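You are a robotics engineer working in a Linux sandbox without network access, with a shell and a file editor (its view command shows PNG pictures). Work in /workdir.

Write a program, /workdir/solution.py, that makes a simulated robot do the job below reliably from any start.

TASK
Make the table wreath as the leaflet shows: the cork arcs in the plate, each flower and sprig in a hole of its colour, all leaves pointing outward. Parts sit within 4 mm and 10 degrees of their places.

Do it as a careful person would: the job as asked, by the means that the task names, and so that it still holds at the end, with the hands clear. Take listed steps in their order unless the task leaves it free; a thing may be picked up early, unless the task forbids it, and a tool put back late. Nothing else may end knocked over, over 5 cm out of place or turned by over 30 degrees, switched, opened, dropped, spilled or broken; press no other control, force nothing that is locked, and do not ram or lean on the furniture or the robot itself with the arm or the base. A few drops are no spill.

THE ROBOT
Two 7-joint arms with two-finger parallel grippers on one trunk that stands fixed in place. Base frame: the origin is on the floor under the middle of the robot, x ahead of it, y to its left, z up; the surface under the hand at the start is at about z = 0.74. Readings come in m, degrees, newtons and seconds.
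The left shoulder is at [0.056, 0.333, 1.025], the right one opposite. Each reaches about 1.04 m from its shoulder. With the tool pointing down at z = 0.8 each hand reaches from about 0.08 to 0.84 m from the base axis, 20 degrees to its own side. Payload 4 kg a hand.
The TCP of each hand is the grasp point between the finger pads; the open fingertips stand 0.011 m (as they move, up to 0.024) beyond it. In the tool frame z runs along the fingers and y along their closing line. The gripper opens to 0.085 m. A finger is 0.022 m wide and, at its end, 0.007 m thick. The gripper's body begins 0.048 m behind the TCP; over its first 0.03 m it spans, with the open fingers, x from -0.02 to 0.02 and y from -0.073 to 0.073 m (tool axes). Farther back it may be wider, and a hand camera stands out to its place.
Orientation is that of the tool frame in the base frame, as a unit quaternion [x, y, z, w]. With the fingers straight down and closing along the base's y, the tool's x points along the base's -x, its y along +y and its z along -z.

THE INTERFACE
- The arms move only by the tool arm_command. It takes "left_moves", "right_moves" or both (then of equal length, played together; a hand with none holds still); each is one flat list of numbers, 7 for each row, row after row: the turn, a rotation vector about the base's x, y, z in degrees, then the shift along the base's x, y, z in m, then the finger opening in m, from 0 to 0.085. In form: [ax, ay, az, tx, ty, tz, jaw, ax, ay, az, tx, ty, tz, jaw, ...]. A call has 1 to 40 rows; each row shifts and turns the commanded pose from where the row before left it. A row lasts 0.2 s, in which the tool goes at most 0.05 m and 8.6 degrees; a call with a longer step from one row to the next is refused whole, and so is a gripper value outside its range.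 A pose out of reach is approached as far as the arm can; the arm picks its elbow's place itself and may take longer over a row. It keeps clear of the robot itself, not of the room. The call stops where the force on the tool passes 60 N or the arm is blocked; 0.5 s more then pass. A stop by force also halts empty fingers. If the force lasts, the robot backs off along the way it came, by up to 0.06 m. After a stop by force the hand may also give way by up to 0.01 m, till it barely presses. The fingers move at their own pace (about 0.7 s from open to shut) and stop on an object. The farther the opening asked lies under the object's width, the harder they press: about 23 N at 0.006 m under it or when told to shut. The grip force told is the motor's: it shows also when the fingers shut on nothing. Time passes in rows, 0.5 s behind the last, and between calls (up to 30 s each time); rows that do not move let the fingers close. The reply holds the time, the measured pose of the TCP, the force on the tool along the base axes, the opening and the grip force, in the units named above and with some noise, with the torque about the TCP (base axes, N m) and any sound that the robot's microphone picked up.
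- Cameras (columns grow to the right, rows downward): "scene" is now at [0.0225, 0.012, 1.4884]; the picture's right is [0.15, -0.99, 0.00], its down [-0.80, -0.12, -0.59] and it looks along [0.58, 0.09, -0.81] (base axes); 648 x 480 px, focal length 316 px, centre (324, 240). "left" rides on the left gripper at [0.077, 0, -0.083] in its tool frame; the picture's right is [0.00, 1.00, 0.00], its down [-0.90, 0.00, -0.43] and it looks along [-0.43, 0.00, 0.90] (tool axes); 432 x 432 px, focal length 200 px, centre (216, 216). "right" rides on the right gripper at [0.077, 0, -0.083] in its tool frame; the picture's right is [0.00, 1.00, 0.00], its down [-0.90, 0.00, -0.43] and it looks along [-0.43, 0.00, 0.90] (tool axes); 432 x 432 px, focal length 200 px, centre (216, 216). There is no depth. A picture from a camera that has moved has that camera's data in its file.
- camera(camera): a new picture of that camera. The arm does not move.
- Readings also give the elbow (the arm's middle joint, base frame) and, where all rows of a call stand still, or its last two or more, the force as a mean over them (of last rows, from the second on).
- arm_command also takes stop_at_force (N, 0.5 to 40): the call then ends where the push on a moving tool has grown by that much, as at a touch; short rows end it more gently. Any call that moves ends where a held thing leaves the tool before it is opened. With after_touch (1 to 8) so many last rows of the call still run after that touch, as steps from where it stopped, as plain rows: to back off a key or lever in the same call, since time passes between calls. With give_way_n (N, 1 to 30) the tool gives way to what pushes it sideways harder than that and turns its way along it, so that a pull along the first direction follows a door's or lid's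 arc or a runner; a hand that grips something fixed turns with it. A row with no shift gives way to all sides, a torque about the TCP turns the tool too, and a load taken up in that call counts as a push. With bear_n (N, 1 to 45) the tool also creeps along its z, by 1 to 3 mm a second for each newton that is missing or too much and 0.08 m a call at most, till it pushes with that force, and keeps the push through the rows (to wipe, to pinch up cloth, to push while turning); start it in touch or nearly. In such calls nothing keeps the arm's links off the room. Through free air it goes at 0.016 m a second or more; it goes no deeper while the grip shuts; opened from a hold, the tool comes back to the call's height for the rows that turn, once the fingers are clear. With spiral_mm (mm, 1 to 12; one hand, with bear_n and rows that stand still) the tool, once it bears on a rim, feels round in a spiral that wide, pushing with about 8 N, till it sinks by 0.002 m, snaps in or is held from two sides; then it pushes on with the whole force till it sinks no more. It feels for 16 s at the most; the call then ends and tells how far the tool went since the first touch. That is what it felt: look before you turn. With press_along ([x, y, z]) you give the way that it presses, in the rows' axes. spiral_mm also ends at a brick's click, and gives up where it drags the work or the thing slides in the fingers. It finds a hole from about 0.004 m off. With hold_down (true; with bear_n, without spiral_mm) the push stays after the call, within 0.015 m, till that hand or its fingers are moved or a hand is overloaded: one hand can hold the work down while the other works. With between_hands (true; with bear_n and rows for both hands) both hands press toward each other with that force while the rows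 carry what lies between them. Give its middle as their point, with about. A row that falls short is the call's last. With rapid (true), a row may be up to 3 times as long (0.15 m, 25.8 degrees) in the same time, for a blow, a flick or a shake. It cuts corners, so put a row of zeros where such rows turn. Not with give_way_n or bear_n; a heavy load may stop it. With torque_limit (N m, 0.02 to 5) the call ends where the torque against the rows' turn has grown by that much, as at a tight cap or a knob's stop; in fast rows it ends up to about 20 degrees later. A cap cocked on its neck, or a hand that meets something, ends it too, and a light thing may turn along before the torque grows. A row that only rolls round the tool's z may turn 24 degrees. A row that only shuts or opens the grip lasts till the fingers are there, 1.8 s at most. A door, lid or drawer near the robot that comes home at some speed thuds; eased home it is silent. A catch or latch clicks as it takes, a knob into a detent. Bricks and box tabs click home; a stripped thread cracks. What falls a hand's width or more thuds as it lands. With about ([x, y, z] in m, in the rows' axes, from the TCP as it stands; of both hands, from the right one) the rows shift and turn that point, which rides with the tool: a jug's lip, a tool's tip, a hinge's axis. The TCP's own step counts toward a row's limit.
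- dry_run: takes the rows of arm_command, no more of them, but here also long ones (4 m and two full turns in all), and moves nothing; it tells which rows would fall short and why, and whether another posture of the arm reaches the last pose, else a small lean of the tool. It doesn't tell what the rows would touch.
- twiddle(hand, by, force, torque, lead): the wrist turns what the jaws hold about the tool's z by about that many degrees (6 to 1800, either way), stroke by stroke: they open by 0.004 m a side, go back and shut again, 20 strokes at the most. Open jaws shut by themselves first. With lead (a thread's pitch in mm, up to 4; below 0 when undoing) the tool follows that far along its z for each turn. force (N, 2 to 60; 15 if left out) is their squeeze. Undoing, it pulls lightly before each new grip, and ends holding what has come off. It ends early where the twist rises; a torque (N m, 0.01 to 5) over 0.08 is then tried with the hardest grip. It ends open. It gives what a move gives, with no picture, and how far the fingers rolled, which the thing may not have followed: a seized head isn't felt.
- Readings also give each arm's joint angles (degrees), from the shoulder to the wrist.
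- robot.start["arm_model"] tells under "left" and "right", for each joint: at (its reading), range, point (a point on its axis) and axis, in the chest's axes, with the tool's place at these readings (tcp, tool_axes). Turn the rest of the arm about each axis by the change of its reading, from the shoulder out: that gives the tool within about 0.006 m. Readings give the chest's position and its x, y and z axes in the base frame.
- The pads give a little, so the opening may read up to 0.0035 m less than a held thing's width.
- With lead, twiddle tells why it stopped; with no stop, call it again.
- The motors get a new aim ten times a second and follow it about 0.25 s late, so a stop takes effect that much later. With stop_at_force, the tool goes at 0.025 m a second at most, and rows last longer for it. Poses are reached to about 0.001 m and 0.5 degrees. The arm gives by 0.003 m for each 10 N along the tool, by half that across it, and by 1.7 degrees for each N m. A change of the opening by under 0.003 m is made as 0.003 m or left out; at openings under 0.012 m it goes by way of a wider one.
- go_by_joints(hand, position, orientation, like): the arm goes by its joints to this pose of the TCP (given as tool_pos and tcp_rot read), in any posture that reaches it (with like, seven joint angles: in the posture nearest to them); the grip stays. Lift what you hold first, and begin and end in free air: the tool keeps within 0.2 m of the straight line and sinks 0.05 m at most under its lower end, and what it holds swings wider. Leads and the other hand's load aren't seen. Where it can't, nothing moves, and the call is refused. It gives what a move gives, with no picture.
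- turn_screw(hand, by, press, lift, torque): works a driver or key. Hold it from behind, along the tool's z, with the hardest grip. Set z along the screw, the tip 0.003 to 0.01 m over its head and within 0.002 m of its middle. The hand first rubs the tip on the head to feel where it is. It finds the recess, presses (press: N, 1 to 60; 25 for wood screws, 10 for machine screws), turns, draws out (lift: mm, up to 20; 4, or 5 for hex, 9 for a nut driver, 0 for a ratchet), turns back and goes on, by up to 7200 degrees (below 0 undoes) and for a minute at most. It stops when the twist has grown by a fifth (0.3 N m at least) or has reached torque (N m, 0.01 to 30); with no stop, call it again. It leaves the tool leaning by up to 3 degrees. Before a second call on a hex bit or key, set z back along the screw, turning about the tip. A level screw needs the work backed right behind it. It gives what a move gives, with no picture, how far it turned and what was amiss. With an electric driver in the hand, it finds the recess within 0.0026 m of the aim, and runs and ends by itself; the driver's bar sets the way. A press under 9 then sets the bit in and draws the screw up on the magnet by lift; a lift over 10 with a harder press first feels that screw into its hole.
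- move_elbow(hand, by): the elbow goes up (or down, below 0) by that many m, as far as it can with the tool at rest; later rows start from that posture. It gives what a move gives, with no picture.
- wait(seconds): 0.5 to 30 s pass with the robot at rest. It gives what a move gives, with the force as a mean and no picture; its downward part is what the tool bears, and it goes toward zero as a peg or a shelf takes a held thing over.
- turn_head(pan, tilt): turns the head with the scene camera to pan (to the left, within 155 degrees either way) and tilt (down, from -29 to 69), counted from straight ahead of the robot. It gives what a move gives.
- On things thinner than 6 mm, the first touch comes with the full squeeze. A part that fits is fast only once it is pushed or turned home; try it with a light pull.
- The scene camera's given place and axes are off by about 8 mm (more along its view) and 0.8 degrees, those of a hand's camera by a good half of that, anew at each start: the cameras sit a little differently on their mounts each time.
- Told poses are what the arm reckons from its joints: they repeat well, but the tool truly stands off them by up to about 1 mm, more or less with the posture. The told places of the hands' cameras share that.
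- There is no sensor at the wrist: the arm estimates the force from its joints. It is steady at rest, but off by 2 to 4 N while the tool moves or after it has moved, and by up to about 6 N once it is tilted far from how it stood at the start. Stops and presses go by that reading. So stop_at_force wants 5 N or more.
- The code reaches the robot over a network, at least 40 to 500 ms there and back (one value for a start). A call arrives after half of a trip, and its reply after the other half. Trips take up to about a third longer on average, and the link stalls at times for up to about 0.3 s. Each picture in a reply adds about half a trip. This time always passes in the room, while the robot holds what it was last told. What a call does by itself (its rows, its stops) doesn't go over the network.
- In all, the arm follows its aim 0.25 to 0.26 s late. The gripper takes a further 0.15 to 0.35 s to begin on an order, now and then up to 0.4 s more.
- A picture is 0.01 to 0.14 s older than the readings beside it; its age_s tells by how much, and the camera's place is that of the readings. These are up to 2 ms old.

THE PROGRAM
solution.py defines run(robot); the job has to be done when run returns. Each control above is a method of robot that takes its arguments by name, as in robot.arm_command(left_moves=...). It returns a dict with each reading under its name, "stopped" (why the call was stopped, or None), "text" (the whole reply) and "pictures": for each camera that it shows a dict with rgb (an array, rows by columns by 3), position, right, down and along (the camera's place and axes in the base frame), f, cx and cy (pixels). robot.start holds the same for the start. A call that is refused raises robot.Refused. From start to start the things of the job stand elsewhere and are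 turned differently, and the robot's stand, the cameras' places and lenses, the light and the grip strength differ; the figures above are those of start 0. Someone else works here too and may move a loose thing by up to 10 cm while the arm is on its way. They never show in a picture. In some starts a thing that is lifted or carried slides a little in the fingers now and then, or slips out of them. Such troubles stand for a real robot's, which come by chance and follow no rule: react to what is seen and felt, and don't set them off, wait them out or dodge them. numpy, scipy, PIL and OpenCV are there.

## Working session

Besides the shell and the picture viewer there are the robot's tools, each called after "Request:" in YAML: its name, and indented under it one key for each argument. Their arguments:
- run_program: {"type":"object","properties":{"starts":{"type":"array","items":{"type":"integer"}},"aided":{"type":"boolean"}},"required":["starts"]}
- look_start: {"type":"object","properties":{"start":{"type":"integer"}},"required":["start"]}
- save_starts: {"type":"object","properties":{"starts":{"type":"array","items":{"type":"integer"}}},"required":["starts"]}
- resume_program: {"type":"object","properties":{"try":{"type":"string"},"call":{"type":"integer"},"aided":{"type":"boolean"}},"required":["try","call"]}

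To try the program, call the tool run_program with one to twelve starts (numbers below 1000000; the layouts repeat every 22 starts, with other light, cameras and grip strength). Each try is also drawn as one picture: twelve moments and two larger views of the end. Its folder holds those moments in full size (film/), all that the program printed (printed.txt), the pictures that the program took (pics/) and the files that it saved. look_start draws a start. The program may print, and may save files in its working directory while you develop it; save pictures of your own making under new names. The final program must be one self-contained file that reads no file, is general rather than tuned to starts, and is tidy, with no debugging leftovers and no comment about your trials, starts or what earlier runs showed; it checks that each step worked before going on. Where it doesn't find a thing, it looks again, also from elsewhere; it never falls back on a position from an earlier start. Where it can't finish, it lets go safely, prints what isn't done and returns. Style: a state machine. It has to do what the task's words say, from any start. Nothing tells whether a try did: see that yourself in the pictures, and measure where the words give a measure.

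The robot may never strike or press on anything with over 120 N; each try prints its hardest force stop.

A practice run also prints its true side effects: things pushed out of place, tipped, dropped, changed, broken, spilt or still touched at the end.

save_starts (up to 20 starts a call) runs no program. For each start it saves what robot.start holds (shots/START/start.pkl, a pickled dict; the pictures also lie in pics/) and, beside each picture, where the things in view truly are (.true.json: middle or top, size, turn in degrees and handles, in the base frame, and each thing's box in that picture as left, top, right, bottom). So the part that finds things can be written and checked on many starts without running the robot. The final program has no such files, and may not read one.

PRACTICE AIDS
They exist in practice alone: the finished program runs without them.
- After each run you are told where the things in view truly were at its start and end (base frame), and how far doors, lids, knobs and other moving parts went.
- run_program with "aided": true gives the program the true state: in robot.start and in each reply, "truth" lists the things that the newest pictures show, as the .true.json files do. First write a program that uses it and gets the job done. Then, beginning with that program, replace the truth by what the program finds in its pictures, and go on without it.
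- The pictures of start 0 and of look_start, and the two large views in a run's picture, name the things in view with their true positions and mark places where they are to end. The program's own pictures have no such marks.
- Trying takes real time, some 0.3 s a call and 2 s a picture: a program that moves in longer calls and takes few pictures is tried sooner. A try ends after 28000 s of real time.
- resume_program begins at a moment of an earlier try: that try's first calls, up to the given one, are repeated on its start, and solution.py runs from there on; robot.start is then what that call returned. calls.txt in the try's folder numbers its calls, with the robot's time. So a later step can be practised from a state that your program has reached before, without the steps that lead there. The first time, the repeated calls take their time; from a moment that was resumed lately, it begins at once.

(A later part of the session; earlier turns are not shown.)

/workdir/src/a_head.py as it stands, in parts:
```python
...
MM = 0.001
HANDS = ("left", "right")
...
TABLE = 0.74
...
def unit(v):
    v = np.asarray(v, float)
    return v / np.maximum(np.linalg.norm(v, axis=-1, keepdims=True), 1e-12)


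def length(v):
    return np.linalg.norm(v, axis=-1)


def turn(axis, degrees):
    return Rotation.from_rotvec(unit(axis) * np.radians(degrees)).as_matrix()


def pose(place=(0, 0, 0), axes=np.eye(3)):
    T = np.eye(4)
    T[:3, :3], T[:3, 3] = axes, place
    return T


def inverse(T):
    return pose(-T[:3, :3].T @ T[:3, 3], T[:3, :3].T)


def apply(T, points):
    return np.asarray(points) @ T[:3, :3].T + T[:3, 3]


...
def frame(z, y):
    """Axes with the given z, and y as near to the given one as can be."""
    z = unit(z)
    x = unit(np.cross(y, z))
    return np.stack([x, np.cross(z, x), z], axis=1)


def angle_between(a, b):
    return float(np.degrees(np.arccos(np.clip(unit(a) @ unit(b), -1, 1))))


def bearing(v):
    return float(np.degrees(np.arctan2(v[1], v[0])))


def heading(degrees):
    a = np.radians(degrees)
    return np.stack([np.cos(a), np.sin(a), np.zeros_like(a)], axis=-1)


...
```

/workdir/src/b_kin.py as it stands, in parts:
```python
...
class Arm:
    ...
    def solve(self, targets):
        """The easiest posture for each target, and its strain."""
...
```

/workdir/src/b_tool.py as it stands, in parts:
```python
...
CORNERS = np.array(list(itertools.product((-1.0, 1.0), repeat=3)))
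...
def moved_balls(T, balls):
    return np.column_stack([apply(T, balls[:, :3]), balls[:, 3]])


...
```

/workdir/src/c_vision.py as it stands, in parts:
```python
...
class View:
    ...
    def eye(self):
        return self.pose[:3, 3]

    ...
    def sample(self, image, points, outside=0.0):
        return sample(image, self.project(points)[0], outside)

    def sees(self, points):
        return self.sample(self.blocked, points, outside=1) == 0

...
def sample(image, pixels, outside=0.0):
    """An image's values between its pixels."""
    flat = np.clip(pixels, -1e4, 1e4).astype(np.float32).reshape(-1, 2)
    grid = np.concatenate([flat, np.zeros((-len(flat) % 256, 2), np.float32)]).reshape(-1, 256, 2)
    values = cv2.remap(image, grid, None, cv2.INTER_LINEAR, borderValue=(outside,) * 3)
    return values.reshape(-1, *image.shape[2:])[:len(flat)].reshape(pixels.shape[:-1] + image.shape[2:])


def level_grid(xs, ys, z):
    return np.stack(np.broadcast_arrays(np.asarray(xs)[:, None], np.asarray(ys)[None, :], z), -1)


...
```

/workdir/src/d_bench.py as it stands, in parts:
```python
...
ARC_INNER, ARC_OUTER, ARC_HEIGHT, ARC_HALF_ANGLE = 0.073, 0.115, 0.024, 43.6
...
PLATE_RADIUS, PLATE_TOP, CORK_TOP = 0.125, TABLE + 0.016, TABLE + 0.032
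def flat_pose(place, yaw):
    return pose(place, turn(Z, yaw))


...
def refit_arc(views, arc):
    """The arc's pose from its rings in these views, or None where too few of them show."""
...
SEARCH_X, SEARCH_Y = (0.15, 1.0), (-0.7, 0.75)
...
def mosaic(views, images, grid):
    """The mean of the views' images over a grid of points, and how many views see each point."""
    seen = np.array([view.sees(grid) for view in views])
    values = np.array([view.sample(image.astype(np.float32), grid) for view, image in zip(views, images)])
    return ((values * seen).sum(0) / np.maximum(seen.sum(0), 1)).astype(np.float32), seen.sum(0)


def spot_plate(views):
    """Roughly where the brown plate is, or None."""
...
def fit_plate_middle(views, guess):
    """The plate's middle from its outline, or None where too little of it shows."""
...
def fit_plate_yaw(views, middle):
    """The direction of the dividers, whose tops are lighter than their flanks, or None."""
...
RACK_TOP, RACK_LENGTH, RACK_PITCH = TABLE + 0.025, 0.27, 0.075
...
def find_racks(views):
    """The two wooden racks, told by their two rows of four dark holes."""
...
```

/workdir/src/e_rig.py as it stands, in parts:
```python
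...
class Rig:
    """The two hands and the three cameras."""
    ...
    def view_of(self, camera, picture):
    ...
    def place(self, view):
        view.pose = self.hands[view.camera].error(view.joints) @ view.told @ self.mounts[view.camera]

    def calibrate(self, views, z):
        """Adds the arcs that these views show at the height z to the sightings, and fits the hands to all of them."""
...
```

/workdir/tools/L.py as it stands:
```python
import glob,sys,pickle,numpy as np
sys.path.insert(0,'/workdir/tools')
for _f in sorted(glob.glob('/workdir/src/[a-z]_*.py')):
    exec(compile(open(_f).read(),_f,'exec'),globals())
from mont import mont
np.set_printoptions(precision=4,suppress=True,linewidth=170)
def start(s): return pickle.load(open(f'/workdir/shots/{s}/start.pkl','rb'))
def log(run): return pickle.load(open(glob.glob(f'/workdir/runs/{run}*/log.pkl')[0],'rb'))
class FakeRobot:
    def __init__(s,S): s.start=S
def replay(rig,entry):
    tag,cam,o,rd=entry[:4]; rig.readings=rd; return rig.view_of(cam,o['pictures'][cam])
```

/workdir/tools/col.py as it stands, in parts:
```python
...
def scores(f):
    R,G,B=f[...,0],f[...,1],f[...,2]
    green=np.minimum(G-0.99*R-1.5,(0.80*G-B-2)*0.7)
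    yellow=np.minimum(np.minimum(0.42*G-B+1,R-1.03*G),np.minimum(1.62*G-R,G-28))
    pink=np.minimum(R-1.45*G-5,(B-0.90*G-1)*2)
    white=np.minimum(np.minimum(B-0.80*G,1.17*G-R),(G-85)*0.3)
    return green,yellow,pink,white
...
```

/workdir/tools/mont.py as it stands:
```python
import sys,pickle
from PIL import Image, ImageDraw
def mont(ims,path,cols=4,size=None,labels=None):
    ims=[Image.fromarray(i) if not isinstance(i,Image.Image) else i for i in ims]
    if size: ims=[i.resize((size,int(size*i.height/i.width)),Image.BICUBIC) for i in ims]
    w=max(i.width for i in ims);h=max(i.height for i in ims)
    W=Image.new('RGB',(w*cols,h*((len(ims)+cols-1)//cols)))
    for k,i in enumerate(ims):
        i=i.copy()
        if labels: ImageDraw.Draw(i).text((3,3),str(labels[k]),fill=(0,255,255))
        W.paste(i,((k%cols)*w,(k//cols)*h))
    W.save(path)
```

```bash
cd /workdir && cat > src/f_parts.py <<'E'

# ---------------------------------------------------------------- sprigs, roses and buttercups

def circle_of_balls(count, radius, z, size, phase=0.0):
    return [(*(radius * heading(phase + 360.0 * k / count))[:2], z, size) for k in range(count)]


def stem_balls(collar):
    return ([(0, 0, 1.5, 1.6)] + [(0, 0, z, 2.9) for z in np.arange(3.4, collar, 2.0)]
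            + circle_of_balls(8, 4.1, collar + 2, 2.0))


def leaf_balls():
    half = np.array([(3, 0), (3.5, 7), (7, 13.5), (13, 19), (20, 22), (27, 22.5), (35, 21), (42, 18.5), (39, 10.5),
                     (47, 6.5), (55.5, 0)], float)
    outline = np.concatenate([half, half[-2::-1] * (1, -1)])
    sheet = np.zeros((60 * 4, 50 * 4), np.uint8)
    cv2.fillPoly(sheet, [np.round((outline + (0, 25))[:, ::-1] * 4).astype(np.int32)], 1)
    depth = cv2.distanceTransform(sheet, cv2.DIST_L2, 5) / 4
    rim = max(cv2.findContours((depth > 1.1).astype(np.uint8), cv2.RETR_LIST, cv2.CHAIN_APPROX_NONE)[0], key=len)
    inner = [(x, y) for x in range(22, 240, 18) for y in range(10, 200, 18) if depth[x, y] > 3.5]
    places = np.concatenate([rim[::8, 0, ::-1], inner]) / 4 - (0, 25)
    return [(x, y, 22 + 0.137 * (x - 5), 1.3) for x, y in places]


def head_balls(profile):
    return [ball for radius, z, size in profile
            for ball in circle_of_balls(max(1, int(7.5 * radius / size)), radius, z, size, 7.0 * z)]


class Kind:
    """A kind of part: a green stem with a coloured crown, made up of balls (x, y, z, radius)."""

    def __init__(self, name, hole, colour, green, crown, middle, width, stem):
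        self.name, self.hole, self.colour = name, hole, colour
        self.balls = np.array(green + crown) * MM
        self.green = np.arange(len(self.balls)) < len(green)
        self.leafy = self.balls[:, 0].max() > 0.03
        self.middle, self.width, self.stem = middle * MM * Z, width * MM, stem * MM
        on_stem = self.green & (length(self.balls[:, :2]) < 5 * MM)
        groups = [(on_stem, 0.3), (self.green & ~on_stem, 0.45), (~self.green, 0.25 if self.leafy else 0.45)]
        self.weights = sum(share * group / max(group.sum(), 1) for group, share in groups)
        self.weights /= self.weights.sum()


SPRIG = Kind("sprig", "green", "white", stem_balls(18.5) + [(0, 0, z, 3.9) for z in (24.5, 27, 29.5)] + leaf_balls(),
             circle_of_balls(3, 5.2, 42.6, 4.4, 180) + circle_of_balls(3, 5.2, 35.3, 4.4), 39.0, 18.0, 18.5)
ROSE = Kind("rose", "pink", "pink", stem_balls(19.5),
            head_balls([(0, 36, 13), (8, 30.5, 7), (13, 36.5, 6.5), (15, 42, 4.8), (7, 45, 5)]), 38.0, 39.2, 19.5)
BUTTERCUP = Kind("buttercup", "yellow", "yellow", stem_balls(19.5),
                 head_balls([(0, 36, 13), (8, 30.5, 7), (12, 36, 6.5), (10.5, 43, 5)]), 36.5, 36.3, 19.5)
KINDS = (SPRIG, ROSE, BUTTERCUP)


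class Part(namedtuple("Part", "kind pose")):
    @property
    def middle(self):
        return apply(self.pose, self.kind.middle)

    @property
    def balls(self):
        return moved_balls(self.pose, self.kind.balls)

    @property
    def tilt(self):
        return angle_between(self.pose[:3, 2], Z)


def solid(mask):
    """The mask without its cracks and small holes."""
    mask = cv2.morphologyEx(mask.astype(np.uint8), cv2.MORPH_CLOSE, np.ones((3, 3), np.uint8))
    _, labels, stats, _ = cv2.connectedComponentsWithStats(1 - mask, connectivity=4)
    return (mask > 0) | (stats[:, cv2.CC_STAT_AREA] < 150)[labels]


def signed_distance(mask):
    mask = mask.astype(np.uint8)
    return cv2.distanceTransform(1 - mask, cv2.DIST_L2, 5) - cv2.distanceTransform(mask, cv2.DIST_L2, 5) + mask - 0.5


class Silhouette:
    """What one view shows of the two colours of a part near a place, at twice the picture's resolution."""

    ZOOM = 2

    def __init__(self, view, kind, near, carrier=np.eye(4), weight=1.0):
        self.view, self.kind, self.weight = view, kind, weight
        self.camera = inverse(carrier) @ view.pose
        pixel, depth = view.project(apply(carrier, near))
        reach = int(min(200, (0.085 if kind.leafy else 0.065) * view.f / depth))
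        corner = np.round(pixel).astype(int) - reach
        size = self.ZOOM * 2 * reach
        self.f, self.centre = self.ZOOM * view.f, self.ZOOM * (view.centre - corner)
        zoom = np.array([[self.ZOOM, 0, -self.ZOOM * corner[0]], [0, self.ZOOM, -self.ZOOM * corner[1]]], float)
        blocked = cv2.warpAffine(view.blocked, zoom, (size, size), borderValue=1) > 0
        shown = {colour: solid(cv2.warpAffine(view.scores[colour], zoom, (size, size), borderValue=-9) > 0)
                 for colour in ("green", "pink", "yellow", kind.colour)}
        cover = blocked | np.logical_or.reduce(list(shown.values()))
        self.stray = signed_distance(cv2.morphologyEx(cover.astype(np.uint8), cv2.MORPH_CLOSE, np.ones((5, 5))))
        self.slope = np.dstack([cv2.Sobel(self.stray, cv2.CV_32F, *order, ksize=5) / 128 for order in ((1, 0), (0, 1))])
        own = [shown["green"], shown[kind.colour]]
        self.support = [cv2.GaussianBlur(mask - np.float32(self.stray > 0), (0, 0), 1.5) for mask in own]
        self.outlines = []
        for mask in own:
            rows, columns = np.nonzero((signed_distance(mask) == -0.5) & (self.stray > -1.5))
            points = np.column_stack([columns, rows])[::3].astype(np.float32)
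            self.outlines.append(points + 0.5 * unit(sample(self.slope, points)) if len(points) else points)

    def project(self, points):
        local = (points - self.camera[:3, 3]) @ self.camera[:3, :3]
        local[..., 2] = np.maximum(local[..., 2], 0.01)
        return self.centre + self.f * local[..., :2] / local[..., 2:], local

    def agreement(self, points, chosen):
        """For the chosen balls at these places: 1 on their own colour, -1 on the background, else 0."""
        pixels, green = self.project(points)[0], self.kind.green[chosen]
        values = np.empty(pixels.shape[:-1], np.float32)
        for image, group in zip(self.support, (green, ~green)):
            values[..., group] = sample(image, pixels[..., group, :])
        return values

    def misfit(self, points, pivot, visible):
        """By how far balls and outlines miss each other (m), and the slopes of that for a shift and a turn."""
        pixels, local = self.project(points)
        scale = local[:, 2] / self.f
        radii = self.kind.balls[:, 3] / scale
        strays = sample(self.stray, pixels, -99.0) + radii - 0.7
        balls = [np.flatnonzero((strays > 0) & visible)]
        misses, normals = [strays[balls[0]]], [sample(self.slope, pixels)[balls[0]]]
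        for outline, group in zip(self.outlines, (self.kind.green, ~self.kind.green)):
            members = np.flatnonzero(group)
            apart = np.hypot(*(pixels[members].T[:, None] - outline.T[..., None])) - radii[members]
            nearest = members[apart.argmin(1)]
            gap = apart.min(1)
            near = gap * scale[nearest] < 7 * MM
            balls.append(nearest[near])
            misses.append(gap[near])
            normals.append(unit(pixels[nearest] - outline)[near])
        balls, misses, normals = (np.concatenate(items) for items in (balls, misses, normals))
        deeper = -(normals * local[balls, :2]).sum(1) / local[balls, 2]
        pushes = np.column_stack([normals, deeper]) @ self.camera[:3, :3].T
        weights = self.weight * np.where(self.kind.green[balls], 1.0, 1.0 if self.kind.leafy else 0.3)
        return misses * scale[balls], np.column_stack([pushes, np.cross(points[balls] - pivot, pushes)]), weights


Fit = namedtuple("Fit", "pose seen missed")


class Fitter:
    """Finds the pose of a part from silhouettes.  `bench` hides and bears a part that is not held."""

    def __init__(self, silhouettes, bench=None):
        self.silhouettes, self.kind, self.bench = silhouettes, silhouettes[0].kind, bench

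    def visible(self, silhouette, points):
        return ~self.bench.hides(points, silhouette.view.eye) if self.bench else np.ones(points.shape[:-1], bool)

    def rate(self, poses, every=1):
        """The shares of the part that lie on their colour and on the background, and a score, for each pose."""
        chosen = np.arange(0, len(self.kind.balls), every)
        weights = self.kind.weights[chosen] / self.kind.weights[chosen].sum()
        points = self.kind.balls[chosen, :3] @ poses[:, :3, :3].transpose(0, 2, 1) + poses[:, None, :3, 3]
        values = np.array([s.agreement(points, chosen) * self.visible(s, points) for s in self.silhouettes])
        seen, missed = np.maximum(values, 0).mean(0) @ weights, np.maximum(-values, 0).mean(0) @ weights
        score = seen - 1.5 * missed
        if self.bench:
            lowest = (points[..., 2] - self.kind.balls[chosen, 3]).min(1)
            score -= 15 * np.maximum(TABLE - 3 * MM - lowest, 0)
        return seen, missed, score

    def refine(self, T, steps=12):
        for tolerance in np.geomspace(3 * MM, 0.5 * MM, steps):
            points, pivot = apply(T, self.kind.balls[:, :3]), apply(T, 0.7 * self.kind.middle)
            terms = [s.misfit(points, pivot, self.visible(s, points)) for s in self.silhouettes]
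            misses, slopes, weights = (np.concatenate(items) for items in zip(*terms))
            weights = weights / (1 + (misses / tolerance) ** 2)
            damping = np.diag([0.3] * 3 + [0.3 * 0.02 ** 2] * 3)
            step = -np.linalg.solve(slopes.T * weights @ slopes + damping, slopes.T @ (weights * misses))
            spin = Rotation.from_rotvec(step[3:]).as_matrix()
            T = pose(pivot + step[:3] + spin @ (T[:3, 3] - pivot), spin @ T[:3, :3])
        return T

    def best(self, guesses, tries=3):
        """Refines the most likely of the guesses that differ from each other, and keeps the best."""
        guesses = np.asarray(guesses)
        score = self.rate(guesses, 3 if len(guesses) > 200 else 1)[2]
        marks = guesses @ np.array([[0, 0, 0, 1], [0.05 * self.kind.leafy, 0, 0.03, 1]]).T
        refined = []
        while len(refined) < tries and np.isfinite(score.max()):
            k = score.argmax()
            refined.append(self.refine(guesses[k]))
            score[np.abs(marks - marks[k]).max((1, 2)) < 0.016] = -np.inf
        seen, missed, score = self.rate(np.array(refined))
        k = score.argmax()
        return Fit(self.refine(refined[k], 6), seen[k], missed[k])


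def all_turns(kind):
    """Orientations that leave none that the kind of part can have far away."""
    k = np.arange(160) + 0.5
    ups = heading(137.508 * k) * np.sqrt(1 - (1 - k / 80) ** 2)[:, None] + np.outer(1 - k / 80, Z)
    spins = [turn(Z, angle) for angle in range(0, 360, 18 if kind.leafy else 360)]
    return np.array([frame(up, np.cross(up, (0.6, 0.7, 0.1))) @ spin for up in [Z, *ups] for spin in spins])


TURNS = {kind: all_turns(kind) for kind in KINDS}


def poses_about(kind, middle, turns):
    poses = np.tile(np.eye(4), (len(turns), 1, 1))
    poses[:, :3, :3], poses[:, :3, 3] = turns, middle - turns @ kind.middle
    return poses


def crown_evidence(view, kind):
    """A picture that is near 1 in the middle of patches of the crown's colour and size."""
    blur = 0.3 * kind.width * view.f / (view.eye[2] - TABLE)
    mask = np.float32(view.scores[kind.colour] > 0)
    evidence = cv2.GaussianBlur(mask, (0, 0), blur)
    if not kind.leafy:
        return np.clip(1.3 * evidence, 0, 1)
    green = cv2.GaussianBlur(np.float32(view.scores["green"] > 0), (0, 0), 3 * blur)
    return np.clip(2.5 * (evidence - 1.2 * cv2.GaussianBlur(mask, (0, 0), 3.5 * blur)), 0, 1) * np.clip(30 * green, 0, 1)


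def find_crowns(views, kind, xs, ys, least=0.45):
    """The places over that stretch of the table where the views agree on a crown, the surest first."""
    images = [crown_evidence(view, kind) for view in views]
    grids = np.array([level_grid(xs, ys, z) for z in TABLE + np.arange(0.008, 0.066, 0.005)])
    means, counts = np.array([mosaic(views, images, grid) for grid in grids]).transpose(1, 0, 2, 3)
    score = means * np.minimum(counts, 1) * np.where(counts < 2, 0.6, 1)
    crowns = []
    while score.max() > least and len(crowns) < 30:
        peak = grids.reshape(-1, 3)[score.argmax()]
        around = length((grids[0] - peak)[..., :2])
        weights = np.maximum(score - 0.85 * score.max(), 0) * (around < 0.5 * kind.width)
        crowns.append((grids * weights[..., None]).sum((0, 1, 2)) / weights.sum())
        score[:, around < 0.85 * kind.width] = 0
    return crowns


def fit_part(views, kind, crown, bench, guesses=()):
    """The part whose crown is about there, from the views that show it best."""
    margin = crown + 0.015 * np.array([X, -X, Y, -Y])
    views = sorted((view for view in views if view.sees(margin).sum() >= 2), key=lambda view: length(view.eye - crown))
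    if not views:
        return Fit(pose(crown - kind.middle), 0.0, 1.0)
    fitter = Fitter([Silhouette(view, kind, crown) for view in views[:4]], bench)
    return fitter.best([*poses_about(kind, crown, TURNS[kind]), *guesses])
E
cat > src/f_world.py <<'E'

# ---------------------------------------------------------------- what is known about the table

class Bench:
    """The things on the table, as last seen."""

    def __init__(self):
        self.plate = None
        self.leaflet = np.zeros((0, 4))
        self.racks, self.loose_arcs, self.seated_arcs = [], [], {}
        self.loose_parts, self.planted = [], {}
        self.relief = None

    def slot(self, number):
        """The pose of an arc that sits in that quarter of the plate."""
        return self.plate @ flat_pose((0, 0, 0), 45 + 90 * number)

    def draw_relief(self):
        """Maps the heights of the hard things, millimetre by millimetre."""
        origin = np.array([SEARCH_X[0], SEARCH_Y[0]])
        self.relief = np.full(np.round(np.diff([SEARCH_X, SEARCH_Y])[:, 0] / MM).astype(int), TABLE, np.float32)
        bend = heading(np.linspace(-ARC_HALF_ANGLE, ARC_HALF_ANGLE, 16))
        arc = np.concatenate([ARC_OUTER * bend, ARC_INNER * bend[::-1]])
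        shapes = [(apply(self.plate, PLATE_RADIUS * heading(np.arange(0, 360, 6.0))), PLATE_TOP)]
        shapes += [(apply(rack.pose, np.append(rack.half, 0) * CORNERS[[0, 2, 6, 4]]), RACK_TOP) for rack in self.racks]
        shapes += [(apply(T, arc), T[2, 3]) for T in [*self.loose_arcs, *self.seated_arcs.values()]]
        for outline, top in shapes:
            cv2.fillPoly(self.relief, [np.round((outline[:, :2] - origin) / MM)[:, ::-1].astype(np.int32)], float(top))

    def height(self, points):
        cells = np.round((points[..., :2] - (SEARCH_X[0], SEARCH_Y[0])) / MM).astype(int)
        cells = np.clip(cells, 0, np.array(self.relief.shape) - 1)
        return self.relief[cells[..., 0], cells[..., 1]]

    def hides(self, points, eye):
        """Whether a hard thing stands between the points and the eye."""
        rays = (eye - points) / (eye - points)[..., 2:]
        hidden = np.zeros(points.shape[:-1], bool)
        for z in (TABLE + 0.012, TABLE + 0.023, CORK_TOP - MM):
            hidden |= (points[..., 2] < z) & (self.height(points + rays * (z - points[..., 2:])) > z)
        return hidden

    def obstacles(self, near, but=None):
        """Balls for all that stands near a place."""
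        span = np.sinh(np.linspace(-2, 2, 75)) * 0.042
        tops = level_grid(near[0] + span, near[1] + span, 0.0).reshape(-1, 3)
        tops[:, 2] = self.height(tops)
        balls = [np.pad(tops[tops[:, 2] > TABLE + MM], ((0, 0), (0, 1))), self.leaflet]
        balls += [part.balls + (0, 0, 0, MM) for part in [*self.loose_parts, *self.planted.values()]
                  if part is not but and length(part.middle - near) < 0.2]
        return np.concatenate(balls)
E
cat >> tools/L.py <<'E'
from PIL import Image
def calls(run):
    d=glob.glob(f'/workdir/runs/{run}')[0]; out=[]
    with open(d+'/calls.pkl','rb') as f:
        while True:
            try: out.append(pickle.load(f))
            except EOFError: break
    import os,re
    pics=sorted(glob.glob(d+'/pics/*.png'),key=lambda p:int(os.path.basename(p).split('_')[0])); k=0
    for c in ('scene','left','right'):
        if c in out[0][2].get('pictures',{}): out[0][2]['pictures'][c]['rgb']=np.array(Image.open(f'{d}/pics/000_{c}.png').convert('RGB'))
    pics=[p for p in pics if not os.path.basename(p).startswith('000_')]
    for n,kw,o in out[1:]:
        if isinstance(o,dict):
            for c,p in o.get('pictures',{}).items():
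                p['file']=pics[k]; k+=1
    return out
def loadpic(p):
    if 'rgb' not in p: p['rgb']=np.array(Image.open(p['file']).convert('RGB'))
    return p
def views_of(C,rig,upto=10**9,first=0):
    out=[]
    for i,(n,kw,o) in enumerate(C[:upto]):
        if not isinstance(o,dict): continue
        if 'left_tool_pos' in o: rig.readings=o
        if n=='camera' and i>=first: v=rig.view_of(kw['camera'],loadpic(o['pictures'][kw['camera']])); v.n=i; v.truth=o.get('truth'); out.append(v)
    return out
def truth_of(C):
    T={}
    for n,kw,o in C:
        if isinstance(o,dict):
            for t in o.get('truth') or []: T[(t['name'],tuple(t['centre']))]=t
    return list(T.values())
def draw(view,parts,near,half=0.06,size=240,carrier=np.eye(4)):
    c,d=view.project(apply(carrier,near)); r=half*view.f/d; k=size/2/r
    im=cv2.warpAffine(view.rgb.clip(0,255).astype(np.uint8),np.array([[k,0,size/2-k*c[0]],[0,k,size/2-k*c[1]]]),(size,size),flags=cv2.INTER_CUBIC)
    for p in parts:
        b=moved_balls(carrier,p.balls); px,dd=view.project(b[:,:3])
        for grp,col in ((p.kind.green,(0,255,255)),(~p.kind.green,(255,0,255))):
            m=np.zeros((size,size),np.uint8)
            for u,z,rr in zip(px[grp],dd[grp],b[grp,3]): cv2.circle(m,tuple(np.round(((u-c)*k+size/2)*16).astype(int).tolist()),int(rr*view.f/z*k*16),1,-1,shift=4)
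            cv2.drawContours(im,cv2.findContours(m,cv2.RETR_EXTERNAL,cv2.CHAIN_APPROX_NONE)[0],-1,col,1)
    return im
E
cat > tmp/t.py <<'E'
import sys,time; sys.path.insert(0,'/workdir/tools')
from L import *
ims=[];lab=[]
for s in sys.argv[1:]:
    C=calls(f'009_start{s}'); rig=Rig(FakeRobot(C[0][2])); V=views_of(C,rig); tr=truth_of(C); scene,V=V[0],V[1:]
    t0=time.time(); rig.calibrate(V,TABLE+ARC_HEIGHT); print('start',s,'cal',round(time.time()-t0,1),len(rig.sighted_arcs),[len(r) for v,r in rig.sightings])
    for h in HANDS: print('  ',rig.mounts[h][:3,3]*1e3,rig.hands[h].joint_offsets.round(2),rig.hands[h].base_offset*1e3)
    b=Bench(); m=fit_plate_middle(V,spot_plate(V)); yaw=fit_plate_yaw(V,m); print('  plate',m,yaw,[(t['centre'],t['yaw']) for t in tr if 'plate' in t['name']])
    b.plate=flat_pose((*m[:2],CORK_TOP),yaw); b.racks=find_racks(V); b.loose_arcs=[refit_arc(V,a) for a in rig.sighted_arcs]; b.draw_relief()
    print('  racks',[(r.pose[:2,3].round(3),round(bearing(r.pose[:3,0]))) for r in b.racks],round(time.time()-t0,1))
    for kind in KINDS:
        t0=time.time(); cr=find_crowns(V,kind,np.arange(*SEARCH_X,0.004),np.arange(*SEARCH_Y,0.004)); t1=time.time(); out=[]
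        for c in cr:
            f=fit_part(V,kind,c,b); p=Part(kind,f.pose); mid=apply(f.pose,(0.0232,0,0.0235) if kind.leafy else (0,0,0.025))
            t=min([t for t in tr if kind.name in t['name']],key=lambda t:length(t['centre']-mid)); e=length(t['centre']-mid)
            out.append(f'{c[0]:.2f},{c[1]:.2f} {f.seen:.2f}/{f.missed:.2f} t{p.tilt:.0f}'+(f'={t["tilt"]} e{e*1e3:.0f}' if e<0.02 else ''))
            if kind.leafy or e>0.004 or abs(p.tilt-t['tilt'])>10:
                vs=sorted((v for v in V if v.sees(c[None])[0]),key=lambda v:length(v.eye-c))[:2]
                for v in vs: ims.append(draw(v,[p],p.middle,size=160)); lab.append(f'{s} {f.seen:.2f}/{f.missed:.2f}')
        print('  ',kind.name,round(t1-t0,1),round(time.time()-t1,1),' | '.join(out))
mont(ims,'/workdir/tmp/a.png',cols=10,labels=lab)
E
python3 tmp/t.py 0 3 7
```

```text
start 0 cal 0.7 4 [4, 12, 8, 8, 7, 4, 8, 8]
   [-1.3189  0.096   2.3427] [-0.   -0.12  0.05  0.12  0.03  0.01  0.02] [ 0.2426 -0.0695 -0.0679]
   [-1.9821 -5.3114 -1.1644] [ 0.1   0.13 -0.03  0.08 -0.09  0.06 -0.  ] [-0.2269  0.0671 -0.4856]
  plate [0.4734 0.1243 0.756 ] 0.0 [([0.475, 0.125, 0.748], -90.0)]
  racks [(array([ 0.466, -0.219]), 0), (array([0.453, 0.454]), 1)] 2.7
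   sprig 3.2 10.4 0.66,-0.13 0.78/0.05 t83 | 0.50,-0.19 0.70/0.03 t112 | 0.43,-0.19 0.85/0.04 t114=4 e4 | 0.74,0.07 0.35/0.03 t104 | 0.75,0.05 0.25/0.03 t139 | 0.55,-0.27 0.82/0.07 t123 | 0.31,0.03 0.39/0.10 t87=78 e7 | 0.73,0.06 0.25/0.03 t79 | 0.73,0.08 0.35/0.01 t76 | 0.75,0.08 0.36/0.01 t155 | 0.77,0.01 0.29/0.03 t102 | 0.28,-0.18 0.46/0.23 t89=90 e3 | 0.74,0.03 0.27/0.00 t146 | 0.77,0.11 0.35/0.01 t140 | 0.74,0.10 0.32/0.00 t160 | 0.65,-0.12 0.75/0.06 t82 | 0.71,0.06 0.20/0.06 t98 | 0.75,0.11 0.27/0.01 t96 | 0.76,0.06 0.22/0.03 t122 | 0.73,0.04 0.31/0.01 t87 | 0.37,-0.28 0.36/0.22 t83 | 0.75,0.01 0.20/0.08 t114 | 0.71,0.08 0.25/0.03 t56 | 0.78,0.01 0.25/0.04 t129 | 0.76,0.03 0.28/0.01 t140 | 0.76,0.21 0.32/0.00 t70 | 0.73,0.10 0.33/0.00 t82
   rose 1.7 1.1 0.62,0.59 0.51/0.04 t39=0 e9 | 0.35,0.57 0.50/0.05 t27=0 e8 | 0.75,0.50 0.50/0.03 t62=0 e14 | 0.45,0.56 0.51/0.08 t154 | 0.77,0.52 0.47/0.05 t129 | 0.63,0.62 0.49/0.07 t139
   buttercup 2.0 0.7 0.67,0.19 0.56/0.03 t150 | 0.29,0.19 0.47/0.04 t25=0 e5 | 0.67,0.42 0.60/0.00 t6=0 e2 | 0.40,0.35 0.78/0.02 t92=90 e2 | 0.69,0.17 0.41/0.11 t148=0 e16
start 3 cal 0.7 4 [8, 4, 8, 8, 8, 4, 12, 8, 8]
   [-0.4766 -2.3487  5.135 ] [ 0.1   0.16  0.02  0.03 -0.05  0.13  0.02] [-0.0906 -0.3837 -0.7568]
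   [-1.5383  3.1731  7.8291] [ 0.05  0.03  0.04  0.09 -0.04  0.05 -0.01] [ 0.1069  0.3752 -0.1616]
  plate [ 0.5314 -0.0888  0.756 ] -2.5999999999999943 [([0.533, -0.09, 0.748], 177.0)]
  racks [(array([ 0.494, -0.42 ]), 0), (array([0.468, 0.27 ]), 0)] 3.1
   sprig 2.5 14.7 0.27,-0.47 0.73/0.03 t35=37 e2 | 0.50,-0.35 0.73/0.06 t118 | 0.61,-0.39 0.81/0.04 t125 | 0.70,-0.21 0.38/0.05 t63 | 0.27,-0.34 0.71/0.05 t80=78 e2 | 0.70,-0.23 0.35/0.07 t168 | 0.73,-0.26 0.40/0.07 t87 | 0.69,-0.23 0.39/0.04 t62 | 0.38,-0.45 0.52/0.04 t66=4 e12 | 0.71,-0.25 0.34/0.06 t74 | 0.71,-0.20 0.36/0.02 t165 | 0.70,-0.19 0.36/0.01 t83 | 0.69,-0.21 0.34/0.05 t140 | 0.70,0.09 0.26/0.07 t127 | 0.50,-0.48 0.56/0.15 t78 | 0.71,-0.26 0.34/0.05 t152 | 0.73,-0.17 0.29/0.02 t12 | 0.64,-0.52 0.61/0.07 t76 | 0.70,0.11 0.23/0.07 t105 | 0.71,-0.18 0.36/0.02 t129 | 0.69,-0.24 0.36/0.06 t74 | 0.71,0.13 0.35/0.01 t122 | 0.70,0.01 0.31/0.01 t149 | 0.70,-0.02 0.27/0.03 t52 | 0.70,0.07 0.28/0.03 t117 | 0.72,-0.16 0.33/0.00 t56 | 0.73,-0.06 0.34/0.00 t129 | 0.29,-0.46 0.57/0.16 t35=37 e3 | 0.70,-0.04 0.28/0.01 t110 | 0.71,-0.05 0.27/0.00 t86
   rose 2.4 0.9 0.75,0.22 0.52/0.06 t70=0 e13 | 0.53,0.39 0.54/0.02 t36=0 e9 | 0.42,0.38 0.53/0.03 t30=0 e9 | 0.34,0.38 0.50/0.06 t144 | 0.72,0.20 0.46/0.08 t71=0 e14
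   buttercup 2.3 0.8 0.67,0.22 0.60/0.00 t158=0 e20 | 0.59,0.18 0.70/0.01 t57=62 e2 | 0.66,0.29 0.60/0.00 t25=0 e4 | 0.29,0.20 0.52/0.02 t21=0 e6 | 0.64,0.27 0.59/0.00 t25=0 e5 | 0.66,0.20 0.51/0.07 t44=0 e5
start 7 cal 0.8 4 [4, 4, 8, 8, 8, 8, 8, 4, 8, 8, 4, 8]
   [-0.2102 -2.4914  2.5706] [ 0.1   0.03  0.08  0.04 -0.02  0.03 -0.  ] [-0.0929 -0.438  -0.2317]
   [ -2.34    -3.6965 -10.5199] [ 0.05  0.17 -0.09  0.02 -0.05  0.08 -0.01] [ 0.1121  0.419  -0.2166]
  plate [0.5538 0.1265 0.756 ] 2.3999999999999986 [([0.555, 0.127, 0.748], -88.0)]
  racks [(array([ 0.519, -0.224]), 0), (array([0.518, 0.468]), 0)] 2.3
   sprig 2.9 12.2 0.57,-0.17 0.76/0.04 t49 | 0.75,-0.18 0.77/0.09 t143=78 e6 | 0.48,-0.20 0.83/0.04 t113=4 e3 | 0.76,-0.07 0.30/0.02 t158 | 0.56,-0.25 0.73/0.05 t98 | 0.76,-0.09 0.33/0.03 t80 | 0.77,-0.06 0.34/0.02 t131 | 0.75,-0.10 0.35/0.02 t81 | 0.74,-0.07 0.32/0.04 t84 | 0.76,-0.10 0.34/0.02 t148 | 0.78,-0.12 0.31/0.02 t44 | 0.76,-0.12 0.33/0.05 t124 | 0.76,-0.05 0.26/0.00 t81 | 0.30,-0.30 0.45/0.30 t79=78 e9 | 0.74,-0.05 0.30/0.02 t89 | 0.78,-0.05 0.37/0.00 t163 | 0.73,-0.10 0.25/0.06 t77 | 0.78,-0.10 0.38/0.07 t124 | 0.74,-0.17 0.64/0.17 t71 | 0.79,-0.03 0.31/0.00 t124 | 0.80,-0.13 0.32/0.06 t113 | 0.73,-0.05 0.28/0.09 t128 | 0.74,-0.11 0.28/0.07 t69 | 0.80,0.07 0.32/0.00 t132 | 0.43,-0.28 0.48/0.18 t87=78 e5 | 0.81,-0.02 0.44/0.03 t56 | 0.73,-0.08 0.32/0.15 t108
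   rose 2.2 0.6 0.62,0.59 0.51/0.04 t42=0 e9 | 0.70,0.51 0.50/0.03 t60=0 e12 | 0.35,0.55 0.52/0.05 t24=0 e8 | 0.41,0.59 0.52/0.06 t26=0 e7 | 0.72,0.53 0.50/0.04 t132
   buttercup 1.6 0.8 0.38,0.23 0.59/0.03 t24=0 e6 | 0.35,0.40 0.58/0.04 t4=0 e2 | 0.50,0.55 0.59/0.04 t1=0 e3 | 0.81,0.40 0.56/0.02 t58=0 e7 | 0.83,0.41 0.52/0.03 t131=0 e17
```

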